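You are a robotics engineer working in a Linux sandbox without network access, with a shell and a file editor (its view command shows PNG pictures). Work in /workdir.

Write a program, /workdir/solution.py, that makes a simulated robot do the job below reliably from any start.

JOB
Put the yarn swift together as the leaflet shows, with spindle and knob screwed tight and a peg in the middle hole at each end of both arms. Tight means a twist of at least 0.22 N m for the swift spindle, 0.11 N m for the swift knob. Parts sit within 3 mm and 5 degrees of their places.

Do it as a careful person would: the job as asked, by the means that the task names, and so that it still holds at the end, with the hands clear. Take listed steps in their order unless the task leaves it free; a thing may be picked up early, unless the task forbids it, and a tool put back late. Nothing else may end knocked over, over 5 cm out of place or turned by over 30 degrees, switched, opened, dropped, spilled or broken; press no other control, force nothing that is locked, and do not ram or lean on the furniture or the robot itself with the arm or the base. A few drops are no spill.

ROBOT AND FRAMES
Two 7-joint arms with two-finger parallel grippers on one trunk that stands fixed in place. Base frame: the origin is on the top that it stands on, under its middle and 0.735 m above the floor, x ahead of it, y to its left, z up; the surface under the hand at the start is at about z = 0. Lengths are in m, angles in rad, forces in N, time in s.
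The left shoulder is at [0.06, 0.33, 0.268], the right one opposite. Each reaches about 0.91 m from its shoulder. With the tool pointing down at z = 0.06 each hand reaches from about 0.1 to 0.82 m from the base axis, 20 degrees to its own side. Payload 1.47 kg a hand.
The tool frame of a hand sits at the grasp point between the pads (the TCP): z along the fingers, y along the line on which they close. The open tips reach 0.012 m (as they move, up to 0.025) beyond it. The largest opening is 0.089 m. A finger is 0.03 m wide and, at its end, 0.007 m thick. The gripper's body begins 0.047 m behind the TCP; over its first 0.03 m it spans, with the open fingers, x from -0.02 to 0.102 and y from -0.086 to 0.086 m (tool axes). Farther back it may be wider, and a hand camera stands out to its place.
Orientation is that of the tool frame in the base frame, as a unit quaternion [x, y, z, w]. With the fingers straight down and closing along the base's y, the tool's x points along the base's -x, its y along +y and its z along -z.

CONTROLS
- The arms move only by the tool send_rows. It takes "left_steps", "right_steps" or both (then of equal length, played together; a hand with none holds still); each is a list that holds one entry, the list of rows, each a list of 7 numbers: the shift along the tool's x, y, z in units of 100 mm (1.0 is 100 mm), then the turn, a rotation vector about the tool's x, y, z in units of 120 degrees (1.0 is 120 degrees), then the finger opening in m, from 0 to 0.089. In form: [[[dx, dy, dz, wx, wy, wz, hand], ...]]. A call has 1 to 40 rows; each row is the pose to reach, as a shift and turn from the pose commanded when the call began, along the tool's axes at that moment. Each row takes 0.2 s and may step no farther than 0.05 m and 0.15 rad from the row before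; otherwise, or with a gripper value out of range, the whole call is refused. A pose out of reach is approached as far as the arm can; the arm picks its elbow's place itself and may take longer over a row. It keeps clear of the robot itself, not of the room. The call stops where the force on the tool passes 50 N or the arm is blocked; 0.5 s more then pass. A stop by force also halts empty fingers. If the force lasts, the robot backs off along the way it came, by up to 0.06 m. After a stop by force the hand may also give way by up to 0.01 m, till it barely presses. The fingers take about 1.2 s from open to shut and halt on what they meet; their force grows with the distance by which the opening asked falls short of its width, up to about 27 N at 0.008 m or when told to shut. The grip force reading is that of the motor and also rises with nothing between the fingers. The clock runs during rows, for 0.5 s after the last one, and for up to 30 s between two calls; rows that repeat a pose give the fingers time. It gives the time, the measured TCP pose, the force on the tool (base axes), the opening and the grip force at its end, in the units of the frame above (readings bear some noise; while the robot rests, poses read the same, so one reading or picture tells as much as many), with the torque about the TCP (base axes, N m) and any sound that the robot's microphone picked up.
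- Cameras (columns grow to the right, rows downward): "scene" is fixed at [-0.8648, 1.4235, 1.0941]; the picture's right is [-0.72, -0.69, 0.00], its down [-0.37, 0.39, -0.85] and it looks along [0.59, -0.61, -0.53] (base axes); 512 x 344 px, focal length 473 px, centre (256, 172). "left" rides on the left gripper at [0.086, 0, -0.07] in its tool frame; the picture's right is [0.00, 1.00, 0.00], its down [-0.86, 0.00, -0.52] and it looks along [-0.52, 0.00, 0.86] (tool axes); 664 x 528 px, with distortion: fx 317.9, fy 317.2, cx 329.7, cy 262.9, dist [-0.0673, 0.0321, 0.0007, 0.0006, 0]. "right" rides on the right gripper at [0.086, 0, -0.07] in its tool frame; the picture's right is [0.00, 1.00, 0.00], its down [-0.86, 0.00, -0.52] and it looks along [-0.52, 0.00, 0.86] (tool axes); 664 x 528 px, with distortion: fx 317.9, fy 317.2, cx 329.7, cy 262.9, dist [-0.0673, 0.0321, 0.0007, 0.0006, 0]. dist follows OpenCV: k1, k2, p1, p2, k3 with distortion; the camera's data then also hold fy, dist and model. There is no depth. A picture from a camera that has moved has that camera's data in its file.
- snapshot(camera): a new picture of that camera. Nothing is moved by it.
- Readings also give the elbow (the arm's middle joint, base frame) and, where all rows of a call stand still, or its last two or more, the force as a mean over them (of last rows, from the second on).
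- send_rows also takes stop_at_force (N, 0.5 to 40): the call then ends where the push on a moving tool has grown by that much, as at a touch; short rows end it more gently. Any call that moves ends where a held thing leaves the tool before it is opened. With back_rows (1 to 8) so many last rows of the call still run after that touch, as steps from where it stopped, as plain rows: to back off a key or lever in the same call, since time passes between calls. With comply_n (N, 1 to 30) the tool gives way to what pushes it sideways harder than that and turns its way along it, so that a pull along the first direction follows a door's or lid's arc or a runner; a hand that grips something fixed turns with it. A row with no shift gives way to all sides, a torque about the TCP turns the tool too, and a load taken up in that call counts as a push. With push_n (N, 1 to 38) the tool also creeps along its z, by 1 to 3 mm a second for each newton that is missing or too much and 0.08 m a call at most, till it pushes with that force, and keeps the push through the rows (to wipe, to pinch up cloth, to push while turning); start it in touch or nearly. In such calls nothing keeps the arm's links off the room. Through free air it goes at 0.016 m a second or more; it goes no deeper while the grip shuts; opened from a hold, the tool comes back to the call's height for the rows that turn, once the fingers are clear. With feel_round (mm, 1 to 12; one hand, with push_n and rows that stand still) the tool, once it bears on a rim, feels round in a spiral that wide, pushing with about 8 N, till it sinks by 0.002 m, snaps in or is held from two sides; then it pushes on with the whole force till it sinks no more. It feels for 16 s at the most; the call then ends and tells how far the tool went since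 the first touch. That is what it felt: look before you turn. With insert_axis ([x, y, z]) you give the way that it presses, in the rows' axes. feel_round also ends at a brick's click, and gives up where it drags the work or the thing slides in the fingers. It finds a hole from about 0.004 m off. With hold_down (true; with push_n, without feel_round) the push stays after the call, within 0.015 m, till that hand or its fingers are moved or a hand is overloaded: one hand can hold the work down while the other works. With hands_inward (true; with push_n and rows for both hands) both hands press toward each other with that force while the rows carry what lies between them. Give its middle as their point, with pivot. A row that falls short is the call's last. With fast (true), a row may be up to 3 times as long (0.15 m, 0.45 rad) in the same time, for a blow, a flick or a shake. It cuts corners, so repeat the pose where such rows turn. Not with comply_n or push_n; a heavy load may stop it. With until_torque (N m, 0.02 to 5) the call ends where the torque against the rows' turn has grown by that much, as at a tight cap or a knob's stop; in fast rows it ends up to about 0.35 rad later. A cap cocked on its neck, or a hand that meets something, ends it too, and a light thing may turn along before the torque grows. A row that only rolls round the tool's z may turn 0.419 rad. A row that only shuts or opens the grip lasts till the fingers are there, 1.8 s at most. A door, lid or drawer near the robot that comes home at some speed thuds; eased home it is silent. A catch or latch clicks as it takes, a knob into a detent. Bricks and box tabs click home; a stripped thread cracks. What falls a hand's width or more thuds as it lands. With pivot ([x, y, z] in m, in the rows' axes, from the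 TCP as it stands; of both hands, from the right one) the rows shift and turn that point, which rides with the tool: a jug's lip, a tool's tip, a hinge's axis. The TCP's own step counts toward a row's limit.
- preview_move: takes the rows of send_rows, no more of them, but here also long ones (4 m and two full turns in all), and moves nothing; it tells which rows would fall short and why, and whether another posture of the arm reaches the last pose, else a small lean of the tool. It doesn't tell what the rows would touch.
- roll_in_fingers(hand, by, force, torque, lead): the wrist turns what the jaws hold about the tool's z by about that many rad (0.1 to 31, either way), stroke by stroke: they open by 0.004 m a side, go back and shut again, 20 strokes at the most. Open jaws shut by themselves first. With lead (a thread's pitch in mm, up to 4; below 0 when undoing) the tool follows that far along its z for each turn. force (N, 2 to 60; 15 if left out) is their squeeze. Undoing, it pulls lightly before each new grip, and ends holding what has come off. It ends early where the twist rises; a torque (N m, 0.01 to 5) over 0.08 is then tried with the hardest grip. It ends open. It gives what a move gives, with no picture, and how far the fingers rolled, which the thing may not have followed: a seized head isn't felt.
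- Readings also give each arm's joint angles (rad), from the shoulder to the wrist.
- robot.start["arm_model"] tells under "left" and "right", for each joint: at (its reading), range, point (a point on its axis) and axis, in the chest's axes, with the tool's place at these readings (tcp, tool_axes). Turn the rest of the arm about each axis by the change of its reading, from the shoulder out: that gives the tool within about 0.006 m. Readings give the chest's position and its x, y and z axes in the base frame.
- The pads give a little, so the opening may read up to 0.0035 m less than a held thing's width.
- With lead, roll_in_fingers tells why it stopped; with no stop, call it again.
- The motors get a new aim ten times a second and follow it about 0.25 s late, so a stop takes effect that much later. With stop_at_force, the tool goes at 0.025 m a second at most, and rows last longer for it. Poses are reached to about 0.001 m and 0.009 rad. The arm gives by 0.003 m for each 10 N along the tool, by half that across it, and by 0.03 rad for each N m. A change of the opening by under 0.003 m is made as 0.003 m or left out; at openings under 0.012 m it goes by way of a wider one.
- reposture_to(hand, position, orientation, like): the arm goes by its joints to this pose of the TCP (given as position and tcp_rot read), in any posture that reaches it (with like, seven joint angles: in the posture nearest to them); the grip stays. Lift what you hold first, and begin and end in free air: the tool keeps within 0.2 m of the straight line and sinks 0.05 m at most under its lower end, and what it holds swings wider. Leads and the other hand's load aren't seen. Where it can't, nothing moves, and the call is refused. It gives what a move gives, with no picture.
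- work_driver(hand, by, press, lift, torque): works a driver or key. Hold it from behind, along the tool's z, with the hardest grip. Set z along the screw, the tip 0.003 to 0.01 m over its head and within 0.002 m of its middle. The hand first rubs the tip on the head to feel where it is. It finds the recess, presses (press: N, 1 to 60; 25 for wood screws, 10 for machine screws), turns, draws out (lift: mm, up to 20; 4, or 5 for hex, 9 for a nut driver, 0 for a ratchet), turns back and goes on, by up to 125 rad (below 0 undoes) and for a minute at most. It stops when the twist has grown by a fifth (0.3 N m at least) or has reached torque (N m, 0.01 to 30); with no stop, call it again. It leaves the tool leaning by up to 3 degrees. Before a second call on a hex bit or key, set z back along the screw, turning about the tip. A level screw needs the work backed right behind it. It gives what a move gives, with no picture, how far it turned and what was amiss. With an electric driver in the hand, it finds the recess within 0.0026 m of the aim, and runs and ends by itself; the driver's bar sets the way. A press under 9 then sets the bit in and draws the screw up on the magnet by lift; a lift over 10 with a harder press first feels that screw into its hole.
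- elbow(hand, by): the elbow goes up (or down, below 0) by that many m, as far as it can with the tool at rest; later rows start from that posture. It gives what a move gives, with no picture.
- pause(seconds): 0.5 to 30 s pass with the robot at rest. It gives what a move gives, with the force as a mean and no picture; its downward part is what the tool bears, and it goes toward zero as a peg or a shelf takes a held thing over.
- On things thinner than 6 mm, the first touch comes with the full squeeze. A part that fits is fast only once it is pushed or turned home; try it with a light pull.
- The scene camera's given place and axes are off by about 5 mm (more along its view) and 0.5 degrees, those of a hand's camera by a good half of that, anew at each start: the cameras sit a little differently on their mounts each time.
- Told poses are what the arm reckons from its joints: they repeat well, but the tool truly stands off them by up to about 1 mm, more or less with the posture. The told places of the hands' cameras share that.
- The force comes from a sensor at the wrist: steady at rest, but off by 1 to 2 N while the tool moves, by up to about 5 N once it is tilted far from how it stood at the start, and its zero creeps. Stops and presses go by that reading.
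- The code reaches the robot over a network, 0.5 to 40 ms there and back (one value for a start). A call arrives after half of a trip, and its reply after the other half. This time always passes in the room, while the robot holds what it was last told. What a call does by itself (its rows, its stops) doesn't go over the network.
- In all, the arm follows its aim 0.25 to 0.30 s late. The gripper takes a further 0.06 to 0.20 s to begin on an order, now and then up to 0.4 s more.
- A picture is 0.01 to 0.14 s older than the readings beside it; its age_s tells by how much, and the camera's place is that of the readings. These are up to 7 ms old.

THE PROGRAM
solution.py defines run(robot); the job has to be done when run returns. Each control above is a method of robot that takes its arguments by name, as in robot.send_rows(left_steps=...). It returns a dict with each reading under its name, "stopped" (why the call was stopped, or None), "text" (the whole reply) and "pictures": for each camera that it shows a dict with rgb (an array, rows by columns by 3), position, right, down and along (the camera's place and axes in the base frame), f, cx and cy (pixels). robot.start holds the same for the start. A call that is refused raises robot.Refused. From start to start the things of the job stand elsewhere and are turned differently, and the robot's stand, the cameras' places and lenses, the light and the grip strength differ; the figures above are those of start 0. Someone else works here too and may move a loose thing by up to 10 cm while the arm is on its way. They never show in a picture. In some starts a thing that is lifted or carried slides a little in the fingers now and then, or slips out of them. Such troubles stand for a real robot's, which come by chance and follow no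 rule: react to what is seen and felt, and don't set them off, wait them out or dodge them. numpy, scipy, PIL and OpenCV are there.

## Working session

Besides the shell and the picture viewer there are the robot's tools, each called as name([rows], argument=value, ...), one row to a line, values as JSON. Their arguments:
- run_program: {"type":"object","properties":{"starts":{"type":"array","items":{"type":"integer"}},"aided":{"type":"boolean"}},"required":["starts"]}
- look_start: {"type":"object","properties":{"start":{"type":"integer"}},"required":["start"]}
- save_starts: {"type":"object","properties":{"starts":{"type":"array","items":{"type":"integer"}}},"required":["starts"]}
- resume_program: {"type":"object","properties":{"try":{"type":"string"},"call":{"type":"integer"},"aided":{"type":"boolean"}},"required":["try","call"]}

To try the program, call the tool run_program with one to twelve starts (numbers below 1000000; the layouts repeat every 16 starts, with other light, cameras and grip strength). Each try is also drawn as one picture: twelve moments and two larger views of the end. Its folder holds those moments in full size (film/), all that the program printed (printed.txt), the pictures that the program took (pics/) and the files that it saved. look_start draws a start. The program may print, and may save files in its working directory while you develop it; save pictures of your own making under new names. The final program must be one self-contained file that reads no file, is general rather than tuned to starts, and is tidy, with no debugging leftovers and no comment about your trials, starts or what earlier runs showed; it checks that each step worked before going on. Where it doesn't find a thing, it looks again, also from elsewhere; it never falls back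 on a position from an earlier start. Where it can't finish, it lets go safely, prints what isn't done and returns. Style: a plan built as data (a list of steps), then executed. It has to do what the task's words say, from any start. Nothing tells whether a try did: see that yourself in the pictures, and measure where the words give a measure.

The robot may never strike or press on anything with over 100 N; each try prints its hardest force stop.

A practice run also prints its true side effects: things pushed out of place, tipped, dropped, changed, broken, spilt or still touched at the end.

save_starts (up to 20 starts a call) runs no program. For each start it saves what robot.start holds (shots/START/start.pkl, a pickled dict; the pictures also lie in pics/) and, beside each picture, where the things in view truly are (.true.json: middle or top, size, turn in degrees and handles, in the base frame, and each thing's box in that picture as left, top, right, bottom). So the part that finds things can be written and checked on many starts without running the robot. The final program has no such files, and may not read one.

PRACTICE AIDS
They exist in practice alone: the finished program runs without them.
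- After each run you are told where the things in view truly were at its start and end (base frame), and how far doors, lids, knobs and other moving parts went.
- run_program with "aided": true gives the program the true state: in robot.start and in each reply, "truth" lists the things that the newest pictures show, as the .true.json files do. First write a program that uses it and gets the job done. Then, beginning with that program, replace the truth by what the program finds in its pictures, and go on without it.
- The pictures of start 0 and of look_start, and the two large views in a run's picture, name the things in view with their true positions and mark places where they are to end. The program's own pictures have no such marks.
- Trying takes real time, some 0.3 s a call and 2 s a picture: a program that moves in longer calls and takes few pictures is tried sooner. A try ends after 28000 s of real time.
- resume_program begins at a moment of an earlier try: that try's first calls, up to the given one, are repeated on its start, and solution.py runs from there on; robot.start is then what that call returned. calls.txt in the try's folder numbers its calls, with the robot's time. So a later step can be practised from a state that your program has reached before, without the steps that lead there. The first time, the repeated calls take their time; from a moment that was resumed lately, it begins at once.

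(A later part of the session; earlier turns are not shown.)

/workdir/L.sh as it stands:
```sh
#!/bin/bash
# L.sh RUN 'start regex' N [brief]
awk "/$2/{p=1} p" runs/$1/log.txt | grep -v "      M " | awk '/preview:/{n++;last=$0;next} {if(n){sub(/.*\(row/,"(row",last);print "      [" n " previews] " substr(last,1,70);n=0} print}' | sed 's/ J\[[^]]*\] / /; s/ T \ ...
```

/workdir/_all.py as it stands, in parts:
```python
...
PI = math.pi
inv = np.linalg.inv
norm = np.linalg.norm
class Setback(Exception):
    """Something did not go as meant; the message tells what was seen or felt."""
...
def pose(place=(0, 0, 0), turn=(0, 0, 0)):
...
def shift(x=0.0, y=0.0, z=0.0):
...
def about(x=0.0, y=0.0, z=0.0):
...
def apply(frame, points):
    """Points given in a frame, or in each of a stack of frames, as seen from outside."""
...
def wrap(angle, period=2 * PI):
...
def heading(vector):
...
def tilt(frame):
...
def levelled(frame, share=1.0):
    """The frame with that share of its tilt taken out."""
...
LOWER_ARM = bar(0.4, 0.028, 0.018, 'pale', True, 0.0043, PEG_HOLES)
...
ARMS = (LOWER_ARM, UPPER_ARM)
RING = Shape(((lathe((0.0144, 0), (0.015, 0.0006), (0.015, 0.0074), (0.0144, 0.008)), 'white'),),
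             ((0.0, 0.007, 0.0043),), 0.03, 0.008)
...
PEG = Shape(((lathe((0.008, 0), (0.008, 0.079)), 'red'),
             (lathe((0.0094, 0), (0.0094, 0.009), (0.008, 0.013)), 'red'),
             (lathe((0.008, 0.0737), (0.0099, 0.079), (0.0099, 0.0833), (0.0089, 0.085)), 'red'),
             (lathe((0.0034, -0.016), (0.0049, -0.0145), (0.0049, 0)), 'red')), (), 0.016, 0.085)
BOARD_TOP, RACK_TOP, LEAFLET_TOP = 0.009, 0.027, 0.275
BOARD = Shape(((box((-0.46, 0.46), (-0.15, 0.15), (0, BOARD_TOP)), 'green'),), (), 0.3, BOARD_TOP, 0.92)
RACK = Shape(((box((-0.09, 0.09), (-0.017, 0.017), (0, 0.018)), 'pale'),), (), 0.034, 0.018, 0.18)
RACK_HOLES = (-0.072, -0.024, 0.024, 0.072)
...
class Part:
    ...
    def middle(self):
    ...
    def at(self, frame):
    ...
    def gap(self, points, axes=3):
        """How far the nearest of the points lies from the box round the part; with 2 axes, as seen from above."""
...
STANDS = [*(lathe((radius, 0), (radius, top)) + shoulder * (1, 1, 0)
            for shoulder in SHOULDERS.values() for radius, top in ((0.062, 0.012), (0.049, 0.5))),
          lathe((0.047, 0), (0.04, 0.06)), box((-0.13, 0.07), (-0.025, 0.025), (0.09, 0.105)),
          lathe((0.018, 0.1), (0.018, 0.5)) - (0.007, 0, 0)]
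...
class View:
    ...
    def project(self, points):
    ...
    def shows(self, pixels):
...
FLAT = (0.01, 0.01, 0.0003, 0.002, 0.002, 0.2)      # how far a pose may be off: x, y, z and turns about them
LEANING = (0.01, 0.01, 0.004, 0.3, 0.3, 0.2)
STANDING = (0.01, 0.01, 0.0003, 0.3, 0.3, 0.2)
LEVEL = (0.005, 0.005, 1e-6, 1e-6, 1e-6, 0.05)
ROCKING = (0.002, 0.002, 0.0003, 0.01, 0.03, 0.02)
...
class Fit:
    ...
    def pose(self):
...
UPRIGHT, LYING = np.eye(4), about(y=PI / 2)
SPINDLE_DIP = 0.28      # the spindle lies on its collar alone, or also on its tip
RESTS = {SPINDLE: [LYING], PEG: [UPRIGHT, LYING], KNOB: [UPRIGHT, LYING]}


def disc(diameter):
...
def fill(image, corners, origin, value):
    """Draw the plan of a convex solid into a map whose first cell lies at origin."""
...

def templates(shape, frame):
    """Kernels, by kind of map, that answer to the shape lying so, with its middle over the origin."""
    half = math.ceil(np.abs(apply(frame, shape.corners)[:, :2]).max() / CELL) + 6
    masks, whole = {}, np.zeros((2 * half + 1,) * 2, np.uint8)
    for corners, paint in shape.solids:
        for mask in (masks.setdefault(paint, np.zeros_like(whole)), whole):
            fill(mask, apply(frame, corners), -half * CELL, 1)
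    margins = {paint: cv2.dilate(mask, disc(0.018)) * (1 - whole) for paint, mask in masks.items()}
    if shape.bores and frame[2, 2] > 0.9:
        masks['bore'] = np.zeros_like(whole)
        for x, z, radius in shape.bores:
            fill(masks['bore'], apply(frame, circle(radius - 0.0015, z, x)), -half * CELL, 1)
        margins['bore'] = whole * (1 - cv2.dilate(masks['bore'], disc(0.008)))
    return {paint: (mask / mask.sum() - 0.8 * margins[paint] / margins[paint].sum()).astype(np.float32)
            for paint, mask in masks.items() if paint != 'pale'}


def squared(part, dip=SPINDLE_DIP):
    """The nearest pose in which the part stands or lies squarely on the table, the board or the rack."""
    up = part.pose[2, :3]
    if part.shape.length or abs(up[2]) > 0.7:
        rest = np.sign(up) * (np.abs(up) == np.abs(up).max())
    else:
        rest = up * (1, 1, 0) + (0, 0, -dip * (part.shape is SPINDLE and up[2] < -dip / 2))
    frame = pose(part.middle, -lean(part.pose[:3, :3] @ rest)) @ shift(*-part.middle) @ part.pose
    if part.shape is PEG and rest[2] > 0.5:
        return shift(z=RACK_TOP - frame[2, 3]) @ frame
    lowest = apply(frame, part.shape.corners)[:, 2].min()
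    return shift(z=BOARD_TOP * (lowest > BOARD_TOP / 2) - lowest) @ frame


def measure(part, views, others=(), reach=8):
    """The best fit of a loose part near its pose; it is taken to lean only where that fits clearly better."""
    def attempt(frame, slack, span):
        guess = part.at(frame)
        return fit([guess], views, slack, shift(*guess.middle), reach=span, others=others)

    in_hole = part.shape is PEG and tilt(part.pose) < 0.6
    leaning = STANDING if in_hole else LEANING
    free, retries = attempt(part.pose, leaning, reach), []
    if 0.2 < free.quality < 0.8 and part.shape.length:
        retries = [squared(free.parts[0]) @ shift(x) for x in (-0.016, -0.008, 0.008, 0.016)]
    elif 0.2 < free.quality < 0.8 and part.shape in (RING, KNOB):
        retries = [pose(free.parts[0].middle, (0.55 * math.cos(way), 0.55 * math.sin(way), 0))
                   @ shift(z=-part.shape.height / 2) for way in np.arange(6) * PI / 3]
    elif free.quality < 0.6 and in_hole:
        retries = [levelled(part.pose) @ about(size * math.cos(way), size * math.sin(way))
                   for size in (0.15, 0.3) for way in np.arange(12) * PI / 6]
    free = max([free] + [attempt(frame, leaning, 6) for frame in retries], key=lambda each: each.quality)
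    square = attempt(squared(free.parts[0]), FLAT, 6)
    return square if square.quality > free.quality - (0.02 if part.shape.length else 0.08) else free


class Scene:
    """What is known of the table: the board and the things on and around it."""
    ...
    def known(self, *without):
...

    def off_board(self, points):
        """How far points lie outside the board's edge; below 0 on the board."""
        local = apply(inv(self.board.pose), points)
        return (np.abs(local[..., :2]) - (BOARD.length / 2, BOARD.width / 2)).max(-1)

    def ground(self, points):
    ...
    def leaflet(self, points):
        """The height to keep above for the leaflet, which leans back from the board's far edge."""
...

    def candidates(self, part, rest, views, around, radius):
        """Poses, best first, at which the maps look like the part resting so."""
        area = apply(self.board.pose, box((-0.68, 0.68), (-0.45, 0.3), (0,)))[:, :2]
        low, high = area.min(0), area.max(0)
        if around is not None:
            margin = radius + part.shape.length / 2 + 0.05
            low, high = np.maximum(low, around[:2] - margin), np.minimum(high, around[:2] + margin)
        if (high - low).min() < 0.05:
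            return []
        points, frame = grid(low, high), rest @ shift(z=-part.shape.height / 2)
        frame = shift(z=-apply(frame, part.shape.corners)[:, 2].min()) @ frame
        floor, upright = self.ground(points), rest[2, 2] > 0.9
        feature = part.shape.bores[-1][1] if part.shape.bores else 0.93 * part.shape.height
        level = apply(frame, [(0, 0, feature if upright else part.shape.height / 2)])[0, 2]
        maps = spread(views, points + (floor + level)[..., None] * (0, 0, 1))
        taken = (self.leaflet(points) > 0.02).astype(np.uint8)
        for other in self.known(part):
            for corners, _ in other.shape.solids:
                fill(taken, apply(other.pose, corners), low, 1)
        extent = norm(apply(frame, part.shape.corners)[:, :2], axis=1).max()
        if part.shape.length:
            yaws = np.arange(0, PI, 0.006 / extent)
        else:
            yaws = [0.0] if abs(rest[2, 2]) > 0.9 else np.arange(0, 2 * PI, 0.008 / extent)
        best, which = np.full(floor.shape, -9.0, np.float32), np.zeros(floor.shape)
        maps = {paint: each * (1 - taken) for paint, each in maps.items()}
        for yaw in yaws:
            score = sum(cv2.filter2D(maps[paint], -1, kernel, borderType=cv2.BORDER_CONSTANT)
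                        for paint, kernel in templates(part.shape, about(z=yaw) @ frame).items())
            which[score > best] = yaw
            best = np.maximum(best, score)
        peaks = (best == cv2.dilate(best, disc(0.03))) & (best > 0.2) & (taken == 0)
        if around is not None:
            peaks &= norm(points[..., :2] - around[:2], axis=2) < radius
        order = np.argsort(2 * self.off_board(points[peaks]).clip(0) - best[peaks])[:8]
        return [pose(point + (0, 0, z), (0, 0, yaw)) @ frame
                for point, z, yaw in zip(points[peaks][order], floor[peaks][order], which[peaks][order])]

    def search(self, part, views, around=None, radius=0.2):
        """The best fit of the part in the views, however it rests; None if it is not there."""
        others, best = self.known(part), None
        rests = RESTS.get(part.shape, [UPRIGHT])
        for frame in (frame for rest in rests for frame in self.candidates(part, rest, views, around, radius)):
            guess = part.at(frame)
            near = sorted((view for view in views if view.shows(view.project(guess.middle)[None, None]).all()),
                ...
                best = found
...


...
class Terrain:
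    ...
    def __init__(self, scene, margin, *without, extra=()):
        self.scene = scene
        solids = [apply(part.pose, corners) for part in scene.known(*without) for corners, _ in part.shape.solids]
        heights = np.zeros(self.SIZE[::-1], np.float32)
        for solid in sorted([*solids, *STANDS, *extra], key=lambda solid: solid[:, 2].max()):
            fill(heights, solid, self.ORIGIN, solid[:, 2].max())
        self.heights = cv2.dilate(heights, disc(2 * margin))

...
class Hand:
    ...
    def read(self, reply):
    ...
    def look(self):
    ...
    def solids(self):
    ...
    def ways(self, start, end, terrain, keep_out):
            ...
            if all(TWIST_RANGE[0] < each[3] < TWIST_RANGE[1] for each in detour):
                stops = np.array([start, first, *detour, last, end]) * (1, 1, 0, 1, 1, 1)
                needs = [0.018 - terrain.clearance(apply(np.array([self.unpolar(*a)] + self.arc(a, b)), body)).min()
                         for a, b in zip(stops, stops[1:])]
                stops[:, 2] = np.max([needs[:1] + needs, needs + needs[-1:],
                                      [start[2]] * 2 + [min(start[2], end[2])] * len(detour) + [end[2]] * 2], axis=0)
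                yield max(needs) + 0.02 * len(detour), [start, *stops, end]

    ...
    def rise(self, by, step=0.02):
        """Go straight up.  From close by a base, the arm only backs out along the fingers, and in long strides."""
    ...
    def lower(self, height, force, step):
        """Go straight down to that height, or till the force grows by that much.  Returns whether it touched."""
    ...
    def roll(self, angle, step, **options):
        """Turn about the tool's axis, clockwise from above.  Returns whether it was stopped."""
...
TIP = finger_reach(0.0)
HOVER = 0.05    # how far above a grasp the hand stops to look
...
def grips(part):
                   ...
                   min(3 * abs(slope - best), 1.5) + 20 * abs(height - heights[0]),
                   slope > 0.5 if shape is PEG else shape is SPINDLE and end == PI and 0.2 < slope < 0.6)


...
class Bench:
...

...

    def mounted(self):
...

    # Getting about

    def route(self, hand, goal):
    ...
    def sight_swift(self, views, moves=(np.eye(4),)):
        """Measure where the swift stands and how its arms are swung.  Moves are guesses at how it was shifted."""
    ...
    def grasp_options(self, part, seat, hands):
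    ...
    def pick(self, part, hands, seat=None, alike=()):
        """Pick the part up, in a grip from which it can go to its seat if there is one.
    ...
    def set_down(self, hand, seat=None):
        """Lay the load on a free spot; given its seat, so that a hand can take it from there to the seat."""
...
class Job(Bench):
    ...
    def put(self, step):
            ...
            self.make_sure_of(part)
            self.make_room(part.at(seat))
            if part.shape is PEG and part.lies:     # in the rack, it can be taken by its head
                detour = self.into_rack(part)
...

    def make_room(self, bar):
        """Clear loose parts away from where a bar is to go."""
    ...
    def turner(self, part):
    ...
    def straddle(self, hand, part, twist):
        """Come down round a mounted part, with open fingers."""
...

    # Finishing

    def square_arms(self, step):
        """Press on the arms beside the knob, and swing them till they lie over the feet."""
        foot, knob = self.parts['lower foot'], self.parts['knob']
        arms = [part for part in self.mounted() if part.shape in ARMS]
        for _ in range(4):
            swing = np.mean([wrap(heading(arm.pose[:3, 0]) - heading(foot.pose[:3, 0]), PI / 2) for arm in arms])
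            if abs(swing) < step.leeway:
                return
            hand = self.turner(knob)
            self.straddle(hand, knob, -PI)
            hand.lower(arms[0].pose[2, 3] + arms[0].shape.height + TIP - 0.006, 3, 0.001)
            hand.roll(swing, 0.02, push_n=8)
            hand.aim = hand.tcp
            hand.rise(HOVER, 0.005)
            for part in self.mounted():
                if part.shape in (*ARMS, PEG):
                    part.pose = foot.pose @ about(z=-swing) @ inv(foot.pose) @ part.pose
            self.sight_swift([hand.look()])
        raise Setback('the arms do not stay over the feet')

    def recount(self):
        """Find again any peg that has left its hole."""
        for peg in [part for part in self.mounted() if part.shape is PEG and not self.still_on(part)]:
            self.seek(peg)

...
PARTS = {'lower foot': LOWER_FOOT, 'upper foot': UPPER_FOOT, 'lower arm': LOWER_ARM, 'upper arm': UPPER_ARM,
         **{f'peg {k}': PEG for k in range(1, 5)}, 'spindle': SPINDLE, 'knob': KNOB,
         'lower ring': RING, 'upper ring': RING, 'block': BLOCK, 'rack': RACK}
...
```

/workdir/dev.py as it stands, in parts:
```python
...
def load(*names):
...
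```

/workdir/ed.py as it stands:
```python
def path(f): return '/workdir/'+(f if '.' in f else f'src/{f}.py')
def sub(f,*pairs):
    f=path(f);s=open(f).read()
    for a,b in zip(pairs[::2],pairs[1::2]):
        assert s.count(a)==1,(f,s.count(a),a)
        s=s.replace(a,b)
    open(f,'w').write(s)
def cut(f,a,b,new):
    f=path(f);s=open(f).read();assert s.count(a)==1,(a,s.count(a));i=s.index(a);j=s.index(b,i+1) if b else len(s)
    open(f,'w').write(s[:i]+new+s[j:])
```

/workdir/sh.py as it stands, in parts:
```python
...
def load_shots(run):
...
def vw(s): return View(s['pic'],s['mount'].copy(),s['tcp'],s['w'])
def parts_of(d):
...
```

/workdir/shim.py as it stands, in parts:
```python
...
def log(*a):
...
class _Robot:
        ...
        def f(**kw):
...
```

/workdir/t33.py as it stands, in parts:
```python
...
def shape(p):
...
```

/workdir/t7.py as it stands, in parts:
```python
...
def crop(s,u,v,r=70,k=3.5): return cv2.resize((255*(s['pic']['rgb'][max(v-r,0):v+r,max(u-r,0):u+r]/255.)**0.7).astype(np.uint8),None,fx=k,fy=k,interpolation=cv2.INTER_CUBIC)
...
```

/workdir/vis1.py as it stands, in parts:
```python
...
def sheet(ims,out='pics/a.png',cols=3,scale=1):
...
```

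```bash
cd /workdir && awk '/=== STEP 10 /{p=1} p' runs/044_start86/log.txt | grep -v "      M " | head -32 | cut -c1-260; tail -5 runs/044_start86/log.txt | cut -c1-400
```

```text
=== STEP 10 call 307
=== put knob
    first_in_reach to the knob: R [0.19, 0.47, 0.04, -3.14, 0.0, 0.0] c1.11 0.05  0.0s
      #309 682s send r n22  [ 276.1 -220.3  154.1] w42.5 F [ 0.4 -0.1  0.1] T [0.02 0.06 0.  ] J[-0.1, -0.9, 0.6, 2.9, 0.5, 1.1, -0.4] 
      #310 685s send r n7  [ 226.7 -245.5   89.2] w42.5 F [ 0.2 -0.1 -0.4] T [0.02 0.04 0.  ] J[0.2, -1.0, 0.4, 3.2, 0.4, 1.0, -0.3] 
      #311 686s send r n1  [ 226.7 -245.5   89.1] w50.3 F [ 0.3 -0.4 -0.2] T [0.07 0.06 0.  ] J[0.2, -1.0, 0.4, 3.2, 0.4, 1.0, -0.3] 
      #312 shot 48 right
    locate ('knob', 'q0.94', '(227.2 -245.6 9.0 y2.1 t0.0)', 'err [ 0.2 -0.6  0. ] true [0.227, -0.245, 0.021] y-35 t0') 0.1s
      preview: right hand would fall short: row 3 (row 3: the arm would meet the robot's body; short by 0.048 m and 0.0 rad; another posture of the arm reaches the last pose)
  ! first_in_reach no hand has a free way to the knob
      preview: right hand would fall short: row 17 (row 17: the arm would meet the robot's body; short by 0.047 m and 0.0 rad; another posture of the arm reaches the last pose)
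      preview: right hand would fall short: row 19 (row 19: the arm would meet the robot's body; short by 0.047 m and 0.0 rad; another posture of the arm reaches the last pose)
      preview: right hand would fall short: row 21 (row 21: the arm would meet the robot's body; short by 0.047 m and 0.0 rad; another posture of the arm reaches the last pose)
      #317 694s send r n22  [ 258.6 -667.9  296. ] w50.3 F [ 0.2 -0.2  0.1] T [0.04 0.05 0.  ] J[-0.8, -0.3, -0.2, 2.1, -0.1, 1.3, 0.1] 
      #318 696s send r n7  [ 130.6 -743.9  329.1] w50.3 F [ 0.3 -0.1  0. ] T [0.01 0.06 0.  ] J[-1.0, -0.2, -0.4, 2.0, -0.1, 1.4, 0.1] 
      preview: left hand would fall short: row 20, 21 (row 20: the arm would meet the other arm; short by 0.065 m and 0.0 rad; another posture of the arm reaches the last pose)
      preview: left hand would fall short: row 19, 20 (row 19: the arm would meet the other arm; short by 0.003 m and 0.0 rad; another posture of the arm reaches the last pose)
    first_in_reach to the knob: L [0.6, -1.29, 0.04, -3.48, 0.0, 0.0] c1.14 0.05  0.3s
      #322 702s send l n22  [479.4 191.6 151.6] w43.2 F [-0.2  0.7  0.7] T [-0.1  -0.04  0.02] J[-0.5, 0.0, 0.8, 2.3, -0.0, 0.9, -0.3] 
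      #323 707s send l n21  [ 228.1 -246.    89.6] w43.2 F [-0.3  0.8  0.7] T [-0.12 -0.06  0.  ] J[0.8, 0.7, 0.6, 1.6, -0.5, 1.0, -0.1] 
      #324 708s send l n1  [ 228.  -246.    89.6] w50.0 F [-0.3  0.8  0.8] T [-0.12 -0.07  0.  ] J[0.8, 0.7, 0.6, 1.6, -0.5, 1.0, -0.1] 
      #325 shot 49 left
    locate ('knob', 'q1.00', '(226.9 -245.9 9.0 y-1.4 t0.0)', 'err [-0.1 -0.9 -0. ] true [0.227, -0.245, 0.021] y-35 t0') 0.1s
    first_in_reach to the knob: L [0.6, -1.29, 0.04, -3.48, 0.0, 0.0] c0.66 0.05  0.0s
      #327 710s send l n3  [ 226.6 -245.8   89.4] w50.0 F [-0.2  0.8  0.6] T [-0.13 -0.04  0.  ] J[0.8, 0.7, 0.6, 1.6, -0.5, 1.0, -0.1] 
      #328 713s send l n13 {'stop_at_force': 5} [ 226.1 -245.6   38. ] w50.0 F [-0.1  1.2  0.5] T [-0.17 -0.03  0.  ] J[0.8, 0.8, 0.6, 1.6, -0.5, 0.9, -0.0] 
      #329 shot 50 left
      #330 714s send l n1  [ 226.6 -245.9   38.1] w32.0 F [-0.2  1.   1. ] T [-0.12 -0.05  0.  ] J[0.8, 0.8, 0.6, 1.6, -0.5, 0.9, -0.0] 
    close_on ('knob', 'sh1.00', '(226.7 -245.9 8.7 y-1.5 t0.0)', 'err [-1.3 -0.9 -0.3] true [0.228, -0.245, 0.021] y-35 t0', 'grip', '(0.1 0.0 29.4 y-91.7 t179.8)') 0.1s
      #331 716s send l n6  [ 226.9 -245.5   58. ] w32.0 F [-0.4  0.9  0.4] T [-0.14 -0.07 -0.01] J[0.8, 0.7, 0.6, 1.6, -0.5, 0.9, -0.0] 
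      preview: left hand would fall short: row 2, 3 (row 2: the arm would meet the other arm; short by 0.013 m and 0.0 rad; another posture of the arm reaches the last pose)
      preview: left hand would fall short: row 2, 3 (row 2: the arm would meet the other arm; short by 0.013 m and 0.0 rad; another posture of the arm reaches the last pose)
      #1254 778s send l n20 {'stop_at_force': 3} [ 226.4 -246.2   38.2] w32.0 F [-0.8  1.7  1. ] T [-0.21 -0.13  0.01] J[0.8, 0.8, 0.6, 1.6, -0.5, 0.9, -0.0] stopped in row 9 (left hand): TOUCH
      #1255 780s send l n1  [ 226.4 -246.2   38.1] w45.9 F [-0.8  1.5  0.5] T [-0.24 -0.13  0.01] J[0.8, 0.8, 0.6, 1.6, -0.5, 0.9, -0.0] 
      #1256 781s send l n5  [ 226.6 -245.6   88.1] w45.9 F [-0.5  1.6  0.3] T [-0.24 -0.09 -0.01] J[0.8, 0.7, 0.6, 1.6, -0.4, 1.0, -0.1] 
      #1257 782s send l n22  [ 226.9 -245.6  118. ] w45.9 F [-0.6  1.7  0.4] T [-0.25 -0.1   0.  ] J[0.8, 0.6, 0.6, 1.6, -0.4, 1.0, -0.1] left hand out of reach, approached as far as the arm can: row 2 (row 2: the arm would meet the other arm; short by 0.035 m and 0.0 rad)
=== STEP 21 call 1257
```

```bash
cd /workdir && for r in 87 92 88 91; do echo "#### $r"; W=170 ./L.sh 044_start$r '=== STEP 10 ' 400 b | grep -v "shot \|sight_swift\|rock \|enter_peg\|=== STEP\|=== put" | sed "s/ true \[/ T[/" | head -17 | tail -14; done
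```

```text
#### 87
    first_in_reach to the knob: R [0.16, 0.55, 0.04, -6.03, -0.06, 0.24] c4.61 0.05 INDIRECT 0.0s
    close_on ('knob', 'sh0.98', '(195.4 -249.4 9.6 y3.1 t0.0)', 'err [0.4 0.6 0.6] T[0.195, -0.25, 0.021] y-90 t0', 'grip', '(-1.1 0.0 29.0 y-136.1 t165.7)') 0.1s
    first_in_reach to set the knob down: R [0.29, 1.14, 0.04, -0.33, 0.08, 0.24] c0.70  INDIRECT 1.4s
  INJECT slip of knob at 40 of 61 (221.4 -94.8 160.8 y113.7 t166.1)
  ! set_down the knob slipped out of the right hand
  !! the knob slipped out of the right hand
    search ('knob', ('q0.99', '(284.6 -175.0 25.1 y45.5 t90.0)', 'err [0.  0.4 0.1] T[0.276, -0.167, 0.025] y-133 t90')) 0.4s
  ! first_in_reach no hand has a free way to the knob
  !! no hand has a free way to the knob
    search ('knob', ('q0.92', '(284.5 -174.9 25.1 y-133.4 t90.0)', 'err [-0.3  0.3  0.1] T[0.276, -0.167, 0.025] y-133 t90')) 0.7s
  ! first_in_reach no hand has a free way to the knob
  !! no hand has a free way to the knob
    search ('knob', ('q0.92', '(284.6 -174.2 25.1 y-131.8 t90.0)', 'err [-0.3  0.7  0.1] T[0.276, -0.167, 0.025] y-133 t90')) 0.7s
  ! first_in_reach no hand has a free way to the knob
#### 92
    close_on ('knob', 'sh0.66', '(185.8 -432.4 6.6 y-1.4 t26.8)', 'err [ 0.4 -0.4  0.3] T[0.18, -0.432, 0.017] y-91 t26', 'grip', '(13.4 -0.0 27.7 y0.7 t138.9)') 0.1s
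    first_in_reach to set the knob down: R [0.28, -0.93, 0.04, -3.8, 0.44, 0.57] c0.78  INDIRECT 1.7s
  INJECT slip of knob at 15 of 28 (260.2 -519.6 119.3 y-48.4 t154.3)
  ! set_down the knob slipped out of the right hand
  !! the knob slipped out of the right hand
    search ('knob', ('q1.00', '(313.0 -521.1 25.2 y-45.8 t95.3)', 'err [-1.7  1.1 -1. ] T[0.306, -0.514, 0.025] y-133 t90')) 0.7s
  ! first_in_reach no hand has a free way to the knob
  !! no hand has a free way to the knob
    search ('knob', ('q1.00', '(297.5 -506.6 25.1 y-132.4 t90.0)', 'err [ 0.3 -0.7  0.1] T[0.306, -0.514, 0.025] y-133 t90')) 0.7s
  ! first_in_reach no hand has a free way to the knob
  !! no hand has a free way to the knob
    search ('knob', ('q1.00', '(297.5 -506.5 25.1 y-132.8 t90.0)', 'err [ 0.3 -0.7  0.1] T[0.306, -0.514, 0.025] y-133 t90')) 0.7s
  ! first_in_reach no hand has a free way to the knob
  !! no hand has a free way to the knob
#### 88
    close_on ('knob', 'sh0.95', '(245.1 -200.1 9.0 y1.3 t0.0)', 'err [ 0.1 -0.1 -0. ] T[0.245, -0.2, 0.021] y-90 t0', 'grip', '(-0.6 0.0 30.8 y-71.1 t179.7)') 0.1s
    first_in_reach to the place of the knob: L [0.36, -0.68, 0.13, -0.8, 0.0, 0.0] c0.45   0.0s
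  INJECT slip of knob at 20 of 28 (344.9 32.9 159.2 y52.0 t179.8)
  !! the knob slipped out of the left hand
    search ('knob', ('q0.56', '(283.7 -19.3 14.5 y4.2 t35.8)', 'err [-53.8 -29.1 -68.8] T[0.344, 0.007, 0.093] y13 t0')) 1.5s
    search ('knob', ('q0.70', '(380.3 5.2 15.0 y2.7 t28.8)', 'err [ 31.5   1.4 -67.5] T[0.344, 0.007, 0.093] y13 t0')) 2.9s
    search ('knob', ('q0.57', '(190.7 -578.6 6.2 y-0.6 t37.7)', 'err [-152.9 -578.2  -77.3] T[0.344, 0.007, 0.093] y13 t0')) 2.7s
  ! first_in_reach no hand has a free way to the knob
  !! no hand has a free way to the knob
    search ('knob', None) 0.9s
    search ('knob', ('q0.70', '(379.1 12.5 15.1 y-1.2 t25.5)', 'err [ 31.    2.3 -67.1] T[0.344, 0.007, 0.093] y13 t0')) 3.1s
    search ('knob', None) 2.4s
  ! first_in_reach no hand has a free way to the knob
  !! no hand has a free way to the knob
#### 91
  ! close_on the knob is not between the fingers
  !! the knob is not between the fingers
    first_in_reach to the knob: L [0.51, -1.2, 0.04, -3.26, 0.0, 0.0] c0.50 0.05  0.0s
    search ('knob', ('q0.99', '(251.3 -200.8 9.0 y-0.1 t0.0)', 'err [0.3 0.2 0. ] T[0.251, -0.201, 0.021] y-91 t0')) 0.1s
    locate ('knob', 'q0.99', '(251.3 -200.8 9.0 y-0.1 t0.0)', 'err [0.3 0.2 0. ] T[0.251, -0.201, 0.021] y-91 t0') 0.1s
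  ! first_in_reach no hand has a free way to the knob
    first_in_reach to the knob: L [0.56, -1.22, 0.04, -3.16, 0.0, 0.0] c0.67 0.05  0.0s
    locate ('knob', 'q1.00', '(251.3 -200.3 9.0 y2.4 t0.0)', 'err [0.3 0.7 0. ] T[0.251, -0.201, 0.021] y-91 t0') 0.1s
    first_in_reach to the knob: L [0.56, -1.22, 0.04, -3.15, 0.0, 0.0] c0.18 0.05  0.0s
    close_on ('knob', 'sh0.93', '(251.4 -200.4 9.2 y2.4 t0.0)', 'err [0.4 0.6 0.2] T[0.251, -0.201, 0.021] y-91 t0', 'grip', '(-0.4 -0.0 30.2 y-73.4 t179.8)') 0.1s
    first_in_reach to the place of the knob: L [0.33, -0.57, 0.13, -0.68, 0.0, 0.0] c0.50   0.0s
  INJECT slip of knob at 23 of 31 (352.6 89.1 161.7 y72.4 t179.9)
  !! the knob slipped out of the left hand
    search ('knob', ('q0.61', '(360.1 97.0 15.6 y-0.0 t35.4)', 'err [  7.3  30.  -67.6] T[0.353, 0.06, 0.093] y35 t0')) 0.8s
```

```bash
cd /workdir && for r in 89 93; do echo "#### $r"; W=150 ./L.sh 044_start$r '=== STEP 10 ' 1900 b | grep  "INJECT\|search\|!!\|first_in_reach to \(the peg\|set\|the place\)\|locate" | sed "s/ true \[/ T[/; s/first_in_reach//" | awk '/search/{s++; if(s>9) next} {print}' | awk '/INJECT slip of peg 3/{p=1} p||/INJECT|search/' | head -42; done
```

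```text
#### 89
  INJECT slip of knob at 3 of 25 (258.6 -130.4 149.7 y51.7 t179.8)
    search ('knob', ('q1.00', '(236.5 -157.2 9.0 y0.8 t0.0)', 'err [-0.5 -0.2 -0. ] T[0.237, -0.157, 0.021] y50 t0')) 0.1s
  INJECT slip of peg 1 at 1 of 17 (341.1 -160.9 164.6 y-58.9 t179.9)
    search ('peg 1', ('q0.97', '(341.4 -160.2 27.0 y0.2 t0.0)', 'err [ 0.4 -0.2 -0.5] T[0.341, -0.16, 0.062] y-124 t0')) 8.7s
  INJECT slip of peg 2 at 3 of 14 (341.0 -304.0 221.9 y5.2 t179.8)
    search ('peg 2', None) 16.5s
    search ('peg 2', None) 28.3s
    search ('peg 2', ('q0.94', '(341.2 -305.2 27.0 y-0.5 t0.0)', 'err [ 0.2 -1.3 -0.5] T[0.341, -0.304, 0.062] y-101 t0')) 20.7s
  INJECT slip of peg 3 at 3 of 22 (341.4 -304.4 241.9 y5.1 t179.9)
  !! the peg 3 slipped out of the right hand
    search ('peg 3', None) 14.5s
    search ('peg 3', ('q0.73', '(357.2 -324.1 28.1 y-1.2 t12.9)', 'err [  7.1 -10.8  -7.3] T[0.357, -0.31, 0.069] y-103 t22')) 29.7s
     to the peg 3: R [0.31, 0.41, 0.1, -3.14, 0.0, 0.0] c0.50 0.038  0.0s
    locate ('peg 3', 'q0.94', '(341.1 -208.0 27.0 y-1.5 t0.0)', 'err [ 1.1 -0.  -0.5] T[0.34, -0.208, 0.062] y-90 t0') 0.1s
     to the peg 3: R [0.31, 0.41, 0.1, -3.14, 0.0, 0.0] c0.01 0.038  0.0s
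     to the place of the peg 3: R [0.46, 1.27, 0.16, -2.95, -0.0, 0.0] c0.15   0.0s
     to the peg 4: R [0.31, 0.04, 0.1, -2.74, 0.0, 0.0] c0.50 0.038  0.0s
    search ('peg 4', None) 4.2s
    search ('peg 4', None) 12.0s
    locate ('peg 4', 'q0.00', '(359.7 -327.3 27.7 y-0.3 t13.4)', 'err [  8.7 -13.4  -7.8] T[0.358, -0.31, 0.069] y-103 t23') 50.1s
     to the peg 4: R [0.32, 0.04, 0.1, -5.81, 0.0, 0.0] c0.73 0.038  0.0s
    locate ('peg 4', 'q0.00', '(358.6 -325.9 28.1 y-1.3 t12.7)', 'err [  7.1 -12.   -7.3] T[0.358, -0.31, 0.069] y-103 t23') 43.4s
     to the peg 4: R [0.31, 0.04, 0.1, -2.65, 0.12, -0.22] c0.75 0.038  0.0s
    locate ('peg 4', 'q0.61', '(355.3 -322.7 28.1 y-1.7 t12.6)', 'err [  4.5 -10.6  -7.3] T[0.358, -0.31, 0.069] y-103 t23') 2.0s
     to the peg 4: R [0.31, 0.04, 0.1, -2.89, 0.0, 0.0] c0.37 0.038  0.0s
    locate ('peg 4', 'q0.00', '(357.7 -324.8 28.1 y-0.9 t12.9)', 'err [  6.6 -11.4  -7.3] T[0.358, -0.31, 0.069] y-103 t23') 50.6s
     to the peg 4: R [0.31, 0.04, 0.1, -5.87, 0.1, -0.23] c0.97 0.038  0.0s
    locate ('peg 4', 'q0.00', '(359.0 -326.4 27.6 y-1.0 t12.6)', 'err [  7.4 -12.3  -7.8] T[0.358, -0.31, 0.069] y-103 t23') 45.5s
     to the peg 4: R [0.31, 0.04, 0.1, -2.62, -0.21, 0.36] c1.03 0.038  0.0s
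    locate ('peg 4', 'q0.00', '(358.5 -325.3 28.1 y-1.2 t12.7)', 'err [  7.1 -11.6  -7.3] T[0.358, -0.31, 0.069] y-103 t23') 52.6s
  !! no grasp on the peg 4 holds good at a close look
     to the peg 4: R [0.31, 0.04, 0.1, -2.67, 0.0, 0.0] c0.50 0.038  0.1s
    locate ('peg 4', 'q0.00', '(359.3 -327.4 27.6 y-1.0 t13.0)', 'err [  8.1 -13.7  -7.8] T[0.358, -0.31, 0.069] y-103 t23') 48.0s
     to the peg 4: R [0.32, 0.04, 0.1, -5.82, 0.0, 0.0] c0.73 0.038  0.0s
    locate ('peg 4', 'q0.00', '(358.0 -325.1 27.6 y-1.0 t12.9)', 'err [  6.8 -11.6  -7.8] T[0.358, -0.31, 0.069] y-103 t23') 43.3s
     to the peg 4: R [0.32, 0.04, 0.1, -2.71, 0.1, -0.23] c0.75 0.038  0.0s
    locate ('peg 4', 'q0.05', '(354.1 -317.4 28.2 y0.8 t12.8)', 'err [ 3.8 -7.5 -7.2] T[0.358, -0.31, 0.069] y-103 t23') 6.7s
     to the peg 4: R [0.31, 0.04, 0.1, -3.2, 0.0, 0.0] c0.50 0.038  0.0s
    locate ('peg 4', 'q0.00', '(359.5 -327.0 27.7 y-0.7 t13.3)', 'err [  8.5 -13.3  -7.8] T[0.358, -0.31, 0.069] y-103 t23') 47.7s
     to the peg 4: R [0.32, 0.04, 0.1, -5.84, 0.11, -0.23] c0.97 0.038  0.0s
    locate ('peg 4', 'q0.36', '(315.7 -10.2 27.0 y-0.1 t0.0)', 'err [-20.3  34.8 -53.5] T[0.336, -0.045, 0.115] y-136 t0') 37.6s
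     to the peg 4: L [0.43, -0.93, 0.11, -5.77, 0.12, -0.22] c2.42 0.089  0.1s
#### 93
  INJECT slip of knob at 2 of 14 (196.7 -295.3 160.9 y72.5 t165.7)
    search ('knob', ('q1.00', '(194.5 -301.1 9.0 y-1.9 t0.0)', 'err [-0.5 -0.1 -0. ] T[0.195, -0.301, 0.021] y-91 t0')) 0.1s
  INJECT slip of peg 1 at 3 of 24 (334.9 -396.7 192.3 y-16.8 t179.9)
    search ('peg 1', ('q0.99', '(354.8 -375.1 18.9 y-124.5 t90.0)', 'err [-0.8  1.3 -0.1] T[0.384, -0.396, 0.019] y55 t90')) 19.8s
  INJECT slip of peg 2 at 1 of 7 (304.6 -255.2 164.7 y17.0 t179.8)
    search ('peg 2', ('q0.56', '(292.4 -246.8 27.0 y-0.1 t0.0)', 'err [ 2.4 13.2 -0.5] T[0.29, -0.26, 0.062] y-91 t0')) 17.9s
    search ('peg 2', None) 27.6s
    search ('peg 2', None) 27.0s
  INJECT slip of peg 3 at 1 of 17 (328.4 -359.4 137.1 y-6.3 t179.7)
  !! the peg 3 slipped out of the right hand
    search ('peg 3', ('q1.00', '(290.3 -355.4 27.0 y1.4 t0.0)', 'err [ 0.3  0.6 -0.5] T[0.29, -0.356, 0.062] y-80 t0')) 14.4s
     to the peg 3: R [0.23, 0.1, 0.1, -3.14, 0.0, 0.0] c0.67 0.038  0.0s
    locate ('peg 3', 'q0.97', '(289.8 -307.4 27.0 y-2.1 t0.0)', 'err [-0.2  0.6 -0.5] T[0.29, -0.308, 0.062] y-90 t0') 0.2s
     to the peg 3: R [0.23, 0.1, 0.1, -3.14, 0.0, 0.0] c0.18 0.038  0.0s
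     to the place of the peg 3: R [0.34, 1.32, 0.16, -3.02, 0.0, -0.0] c0.20   0.0s
     to the peg 4: R [0.23, -0.11, 0.1, -3.14, 0.0, 0.0] c0.68 0.038  0.0s
    locate ('peg 4', 'q0.99', '(290.0 -355.7 26.9 y3.6 t0.0)', 'err [-0.   0.3 -0.6] T[0.29, -0.356, 0.062] y-80 t0') 0.1s
     to the peg 4: R [0.23, -0.11, 0.1, -3.14, 0.0, 0.0] c0.20 0.038  0.0s
     to the place of the peg 4: R [0.5, 0.73, 0.16, -2.21, -0.0, 0.0] c0.24   0.0s
  INJECT slip of peg 4 at 8 of 18 (417.2 -239.8 197.5 y37.0 t179.9)
  !! the peg 4 slipped out of the right hand
    search ('peg 4', ('q1.00', '(378.2 -273.5 18.9 y30.9 t90.0)', 'err [-0.6  0.  -0.1] T[0.361, -0.244, 0.019] y4 t90')) 16.5s
     to the peg 4: R [0.31, 0.34, 0.03, -4.51, 0.0, 0.0] c6.23 0.038 INDIRECT 0.0s
    locate ('peg 4', 'q1.00', '(378.5 -273.6 18.8 y30.4 t90.0)', 'err [-0.   0.1 -0.2] T[0.361, -0.244, 0.019] y4 t90') 0.2s
     to the peg 4: R [0.31, 0.34, 0.03, -4.51, 0.0, 0.0] c5.75 0.038 INDIRECT 0.0s
     to set the peg 4 down: R [0.31, 0.32, 0.03, -4.5, 0.0, -0.0] c0.10  INDIRECT 0.5s
    locate ('peg 4', 'q1.00', '(385.8 -276.3 18.7 y30.7 t90.0)', 'err [ 0.1  0.3 -0.3] T[0.368, -0.247, 0.019] y-133 t90') 0.2s
     to the peg 4: R [0.33, 0.2, 0.04, -4.37, -0.52, -0.18] c3.52 0.038  0.0s
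    locate ('peg 4', 'q1.00', '(385.7 -276.4 18.8 y30.6 t90.0)', 'err [-0.   0.2 -0.2] T[0.368, -0.247, 0.019] y-133 t90') 0.2s
     to the peg 4: R [0.33, 0.2, 0.04, -4.37, -0.52, -0.18] c3.02 0.038  0.0s
  !! no hand has a free way to the place of the peg 4
     to set the peg 4 down: R [0.36, 0.18, 0.04, -4.35, -0.51, -0.19] c0.16  INDIRECT 0.4s
    locate ('peg 4', 'q1.00', '(423.1 -274.9 18.8 y30.1 t90.0)', 'err [-0.3 -0.1 -0.3] T[0.406, -0.245, 0.019] y5 t90') 0.2s
     to the peg 4: R [0.36, 0.18, 0.04, -4.37, -0.52, -0.19] c3.52 0.038  0.0s
    locate ('peg 4', 'q1.00', '(422.8 -275.1 18.8 y27.9 t90.0)', 'err [-0.6 -0.3 -0.2] T[0.406, -0.245, 0.019] y5 t90') 0.2s
     to the peg 4: R [0.36, 0.18, 0.04, -4.36, -0.52, -0.19] c3.04 0.038  0.0s
  !! no hand has a free way to the place of the peg 4
     to set the peg 4 down: R [0.36, 0.18, 0.04, -4.36, -0.52, -0.19] c0.09  INDIRECT 0.4s
    locate ('peg 4', 'q0.98', '(422.7 -275.2 18.8 y29.6 t90.0)', 'err [-0.4 -0.3 -0.2] T[0.406, -0.245, 0.019] y27 t90') 0.2s
     to the peg 4: R [0.36, 0.18, 0.04, -4.38, -0.52, -0.18] c3.51 0.038  0.0s
    search ('peg 4', None) 3.0s
    search ('peg 4', ('q1.00', '(393.3 -213.8 18.9 y38.0 t90.0)', 'err [-0.  -0.7 -0.1] T[0.372, -0.186, 0.019] y38 t90')) 15.1s
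```

```bash
cd /workdir && python - <<'E'
from ed import *
sub('b_see',"STANDING = (0.01, 0.01, 0.0003, 0.3, 0.3, 0.2)\n","")
sub('c_find',"""KNOB: [UPRIGHT, LYING]}
""","""KNOB: [UPRIGHT, LYING]}
PERCHES = (0.0814, 0.031, RACK_TOP)     # where else a part may land: on the swift's arms, on its feet, on the rack
""",
"""squarely on the table, the board or the rack.""","""squarely on the table, the board or a perch.""",
"""    lowest = apply(frame, part.shape.corners)[:, 2].min()
    return shift(z=BOARD_TOP * (lowest > BOARD_TOP / 2) - lowest) @ frame
""","""    levels = (0, BOARD_TOP) + PERCHES * bool(apply(part.pose, part.shape.corners)[:, 2].min() > 0.018)
    return shift(z=min(levels - apply(frame, part.shape.corners)[:, 2].min(), key=abs)) @ frame
""",
"""    in_hole = part.shape is PEG and tilt(part.pose) < 0.6
    leaning = STANDING if in_hole else LEANING
""","""    on_end = part.shape is PEG and not part.lies
    in_rack = on_end and any(other.shape is RACK and other.gap([part.pose[:3, 3]], 2) == 0 for other in others)
    leaning = FLAT if on_end and not in_rack else LEANING
""",
"""    elif free.quality < 0.6 and in_hole:
        retries = [levelled(part.pose) @ about(size * math.cos(way), size * math.sin(way))
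                   for size in (0.15, 0.3) for way in np.arange(12) * PI / 6]
""","""    elif free.quality < 0.7 and in_rack:    # caught in its hole, a peg leans and stands higher
        retries = [levelled(part.pose) @ about(size * math.cos(way), size * math.sin(way)) @ shift(z=0.025 * size)
                   for size in (0.15, 0.35) for way in np.arange(12) * PI / 6]
""",
"""    def candidates(self, part, rest, views, around, radius):
        \"\"\"Poses, best first, at which the maps look like the part resting so.\"\"\"
""","""    def candidates(self, part, rest, views, around, radius, perch=0.0):
        \"\"\"Poses, best first, at which the maps look like the part resting so, on the ground or on a perch.\"\"\"
""",
"""floor, upright = self.ground(points), rest""","""floor, upright = np.maximum(self.ground(points), perch), rest""",
"""        taken = (self.leaflet(points) > 0.02).astype(np.uint8)
        for other in self.known(part):
            for corners, _ in other.shape.solids:
                fill(taken, apply(other.pose, corners), low, 1)
""","""        heights = height_map(self.solids(part), low, floor.shape)
        clear = (heights < perch + 0.002) & (self.leaflet(points) <= 0.02)
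""",
"""each * (1 - taken) for""","""each * clear for""",
"""(best > 0.2) & (taken == 0)
""","""(best > 0.2) & clear
        if perch:
            peaks &= cv2.dilate(np.uint8(np.abs(heights - perch) < 0.002), disc(0.07)) > 0
""",
"""def templates(shape""","""def height_map(solids, origin, size):
    heights = np.zeros(size, np.float32)
    for solid in sorted(solids, key=lambda solid: solid[:, 2].max()):
        fill(heights, solid, origin, solid[:, 2].max())
    return heights


def templates(shape""",
"""    def off_board(self""","""    def solids(self, *without):
        return [apply(part.pose, corners) for part in self.known(*without) for corners, _ in part.shape.solids]

    def off_board(self""")
cut('c_find',"    def search(self",None,'''    def guesses(self, part, views, around, radius):
        """Poses that the part may have, the likelier first, each with the quality that a fit needs there."""
        rack, rests = self.parts['rack'], RESTS.get(part.shape, [UPRIGHT])
        if part.shape is PEG and rack.pose is not None:
            yield from ((rack.pose @ shift(x, 0, RACK.height), 0.7) for x in RACK_HOLES)
        for perch, rest in itertools.product((0.0, *PERCHES), rests):
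            for frame in self.candidates(part, rest, views, around, radius, perch):
                yield squared(part.at(frame)), 0.72 if perch else 0.55

    def search(self, part, views, around=None, radius=0.2):
        """The best fit of the part in the views, however it rests; None if it is not there."""
        others, best = self.known(part), None
        for frame, needed in self.guesses(part, views, around, radius):
            guess = part.at(frame)
            near = sorted((view for view in views if view.shows(view.project(guess.middle)[None, None]).all()),
                          key=lambda view: norm(view.camera[:3, 3] - guess.middle))[:3]
            found = measure(guess, near, others, 6)
            if found.quality > max(needed, best.quality if best else 0) and all(
                    other.gap([found.parts[0].middle]) > 0 for other in others):
                best = found
                if best.quality > 0.88:
                    break
        return best
''')
sub('d_hand',"""        solids = [apply(part.pose, corners) for part in scene.known(*without) for corners, _ in part.shape.solids]
        heights = np.zeros(self.SIZE[::-1], np.float32)
        for solid in sorted([*solids, *STANDS, *extra], key=lambda solid: solid[:, 2].max()):
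            fill(heights, solid, self.ORIGIN, solid[:, 2].max())
""","""        heights = height_map([*scene.solids(*without), *STANDS, *extra], self.ORIGIN, self.SIZE[::-1])
""",
"""                stops = np.array([start, first, *detour, last, end]) * (1, 1, 0, 1, 1, 1)
""","""                stops = np.array([*np.linspace(start, first, 4), *detour, *np.linspace(last, end, 4)])
                stops[:, 2] = 0
""","""[start[2]] * 2 + [min(start[2], end[2])] * len(detour) + [end[2]] * 2]""","""[start[2]] * 4 + [min(start[2], end[2])] * len(detour) + [end[2]] * 4]""")
sub('e_work',"slope > 0.5 if","slope > 0.7 if")
cut('f_job',"    # Finishing","    def recount",'''    # Finishing

    def square_arms(self, step):
        self.swing_arms(0.0, step.leeway)

    def swing_arms(self, angle, leeway=0.035):
        """Press on the arms beside the knob's place, and swing them till they stand at that angle to the feet."""
        foot, arms = self.parts['lower foot'], self.arms()
        for _ in range(4):
            swing = np.mean([wrap(heading(arm.pose[:3, 0]) - heading(foot.pose[:3, 0]) - angle, PI / 2) for arm in arms])
            if abs(swing) < leeway:
                return
            knob = self.parts['knob'].at(arms[0].pose @ shift(z=LOWER_ARM.height + RING.height))
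            hand = self.turner(knob)
            self.straddle(hand, knob, -PI)
            hand.lower(knob.pose[2, 3] - RING.height + TIP - 0.006, 3, 0.001)
            hand.roll(swing, 0.02, push_n=8)
            hand.aim = hand.tcp
            hand.rise(HOVER, 0.005)
            for part in self.mounted():
                if part.shape in (*ARMS, PEG):
                    part.pose = foot.pose @ about(z=-swing) @ inv(foot.pose) @ part.pose
            self.sight_swift([hand.look()])
        raise Setback('the arms do not stay where they are swung')

''')
sub('f_job',"""            self.make_room(part.at(seat))
""","""            self.uncover(part)
            self.make_room(part.at(seat))
""","""    def make_room(self""","""    def uncover(self, part):
        \"\"\"If the swift's arms keep the hands from a part, swing them aside for as long as it takes to move it.\"\"\"
        def room(angle):
            return min(arm.at(arm.pose @ about(z=angle)).gap([part.middle], 2) for arm in self.arms())

        if len(self.arms()) == 2 and room(0.0) < 0.06 and not self.grasp_options(part, None, self.hands):
            self.swing_arms(max((-0.65, 0.65), key=room), leeway=0.1)
            self.set_down(self.pick(part, self.hands).hand)
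            self.swing_arms(0.0)

    def make_room(self""")
sub('e_work',"""    # Getting about
""","""    def arms(self):
        return [part for part in self.mounted() if part.shape in ARMS]

    # Getting about
""")
E
cat > t44.py <<'E'
"""t44.py RUN part : replay the searches after each slip with the two overlook pictures"""
from sh import *
import re
for run in sys.argv[1:]:
    L=open(f'runs/{run}/log.txt').read().split('\n');S=load_shots(run);board=pickle.load(open(sorted(glob.glob(f'runs/{run}/state_*.pkl'))[0],'rb'))['board'];armed=None;shots=[]
    for l in L:
        if m:=re.search(r'shot (\d+)',l): shots.append(int(m[1]))
        if m:=re.search(r'!! the (.*) slipped',l): armed=m[1]
        if armed and l.startswith("    search ('"+armed):
            s=S[shots[-1]];P=parts_of(s['before']);P[armed]=Part(armed,PARTS[armed]);sc=Scene(P.values(),Part('board',BOARD,board));V=[vw(S[k]) for k in shots[-2:]]
            last=next(x['before'][armed][0] for x in S[:shots[-2]][::-1] if x['before'][armed][0] is not None)[:3,3]
            t0=time.time();f=sc.search(P[armed],V,around=last)
            T=[x for k in shots[-2:] for x in S[k]['truth'] if armed.split()[-1 if 'peg' not in armed else 0] in x['name']]
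            if f:
                c=f.parts[0].shape.corners;mid=apply(f.pose,[(c.min(0)+c.max(0))/2])[0];x=min(T,key=lambda x:norm(x['centre']-mid))
                print(run,armed,'q%.2f'%f.quality,mid.round(3),'t%.0f'%np.degrees(tilt(f.pose)),'err',((mid-x['centre'])*1000).round(1),'t',x['tilt'],'%.0fs'%(time.time()-t0))
            else: print(run,armed,None,last,[x['centre'] for x in T])
            armed=None
E
python t44.py 043_start77 044_start8{7,8,9} 044_start9{0,1,2,3}
```

```text
043_start77 peg 1 q0.99 [ 0.417 -0.252  0.061] t0 err [1.1 0.5 1.5] t 1 4s
043_start77 peg 2 q1.00 [ 0.383 -0.25   0.019] t90 err [ 0.8  0.2 -0.1] t 90 6s
043_start77 peg 3 q0.90 [ 0.238 -0.029  0.091] t90 err [ 0.7 -0.7  3.3] t 87 4s
044_start87 upper foot q0.99 [0.333 0.431 0.02 ] t0 err [ 0.3 -1.2  0.9] t 1 1s
044_start87 upper arm q1.00 [ 0.405 -0.194  0.018] t0 err [0.5 0.5 0.1] t 180 1s
044_start87 knob q0.85 [ 0.274 -0.162  0.037] t26 err [-1.7  5.1 11.7] t 90 4s
044_start88 knob q0.99 [0.344 0.007 0.093] t0 err [ 0.3 -0.   0.4] t 0 2s
044_start89 knob q1.00 [ 0.236 -0.157  0.021] t0 err [-0.5 -0.2  0. ] t 0 0s
044_start89 peg 1 q0.97 [ 0.341 -0.16   0.061] t0 err [ 0.3 -0.3 -0.5] t 0 3s
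044_start89 peg 2 q0.97 [ 0.341 -0.304  0.061] t0 err [ 0.1 -0.3 -0.5] t 0 0s
044_start89 peg 3 q1.00 [ 0.357 -0.311  0.067] t22 err [ 0.2 -1.3 -1.7] t 22 2s
044_start89 peg 4 q0.94 [ 0.432 -0.328  0.019] t90 err [-0.1  0.1 -0.1] t 90 9s
044_start90 knob q0.97 [0.353 0.066 0.093] t0 err [ 0.8 -0.1  0.4] t 0 1s
044_start91 knob q0.99 [0.354 0.06  0.093] t0 err [ 0.9 -0.2  0.4] t 0 1s
044_start92 knob q0.99 [ 0.304 -0.513  0.024] t96 err [-1.8  1.  -1. ] t 90 1s
044_start93 knob q1.00 [ 0.194 -0.301  0.021] t0 err [-0.6 -0.1 -0. ] t 0 0s
044_start93 peg 1 q0.99 [ 0.383 -0.395  0.019] t90 err [-0.6  1.1 -0.1] t 90 5s
044_start93 peg 2 q1.00 [ 0.29  -0.26   0.061] t0 err [ 0.2  0.3 -0.5] t 0 2s
044_start93 peg 3 q1.00 [ 0.29  -0.355  0.061] t0 err [ 0.1  0.6 -0.5] t 0 2s
044_start93 peg 4 q0.97 [ 0.36  -0.244  0.019] t90 err [-0.5  0.  -0.1] t 90 8s
```

```bash
cd /workdir && cat > t45.py <<'E'
import sys
from sh import *
import _all
m0=_all.measure
def mm(p,v,o=(),r=8):
    f=m0(p,v,o,r)
    if f.quality>0.45: print('   ',p.name,p.middle.round(3),'t%.0f'%np.degrees(tilt(p.pose)),'h%.0f'%np.degrees(heading(p.pose[:3,2])),'->',f.parts[0].middle.round(3),'t%.0f'%np.degrees(tilt(f.pose)),'h%.0f'%np.degrees(heading(f.pose[:3,2])),'q%.2f'%f.quality,len(v))
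    return f
_all.measure=mm
exec(open('t44.py').read())
E
python t45.py 044_start87 | tail -12; grep -n -B3 "search ('knob" runs/044_start87/log.txt | grep shot | head -4;  grep -n -B3 "search ('knob" runs/044_start92/log.txt | grep shot | head -4
```

```text
    upper foot [0.334 0.43  0.02 ] t0 h0 -> [0.333 0.431 0.02 ] t0 h82 q0.99 2
044_start87 upper foot q0.99 [0.333 0.431 0.02 ] t0 err [ 0.3 -1.2  0.9] t 1 1s
    upper arm [ 0.404 -0.195  0.018] t0 h0 -> [ 0.405 -0.194  0.018] t0 h-49 q1.00 2
044_start87 upper arm q1.00 [ 0.405 -0.194  0.018] t0 err [0.5 0.5 0.1] t 180 1s
    knob [ 0.276 -0.165  0.021] t0 h0 -> [ 0.28  -0.172  0.022] t30 h20 q0.76 2
    knob [ 0.276 -0.173  0.025] t90 h-105 -> [ 0.279 -0.168  0.025] t26 h-12 q0.84 2
    knob [ 0.278 -0.159  0.039] t0 h0 -> [ 0.274 -0.162  0.037] t26 h-18 q0.85 2
    knob [ 0.276 -0.161  0.043] t90 h46 -> [ 0.281 -0.158  0.043] t90 h39 q0.48 2
044_start87 knob q0.85 [ 0.274 -0.162  0.037] t26 err [-1.7  5.1 11.7] t 90 4s
522-      #373 shot 69 right
524-      #375 shot 70 right
546-      #391 shot 75 right
548-      #393 shot 76 right
409-      #276 shot 52 right
411-      #278 shot 53 right
427-      #288 shot 58 right
429-      #290 shot 59 right
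```

```bash
cd /workdir && python - <<'E'
from sh import *
ims=[]
for run,ks,c in (('044_start87',(69,70,71,72),(0.276,-0.167,0.025)),('044_start92',(52,53,54,55),(0.306,-0.514,0.025))):
    S=load_shots(run)
    for k in ks: ims.append(crop(vw(S[k]),[],c,r=50,k=3,gamma=0.75))
sheet(ims,cols=4)
E
```

```text
(no output)
```

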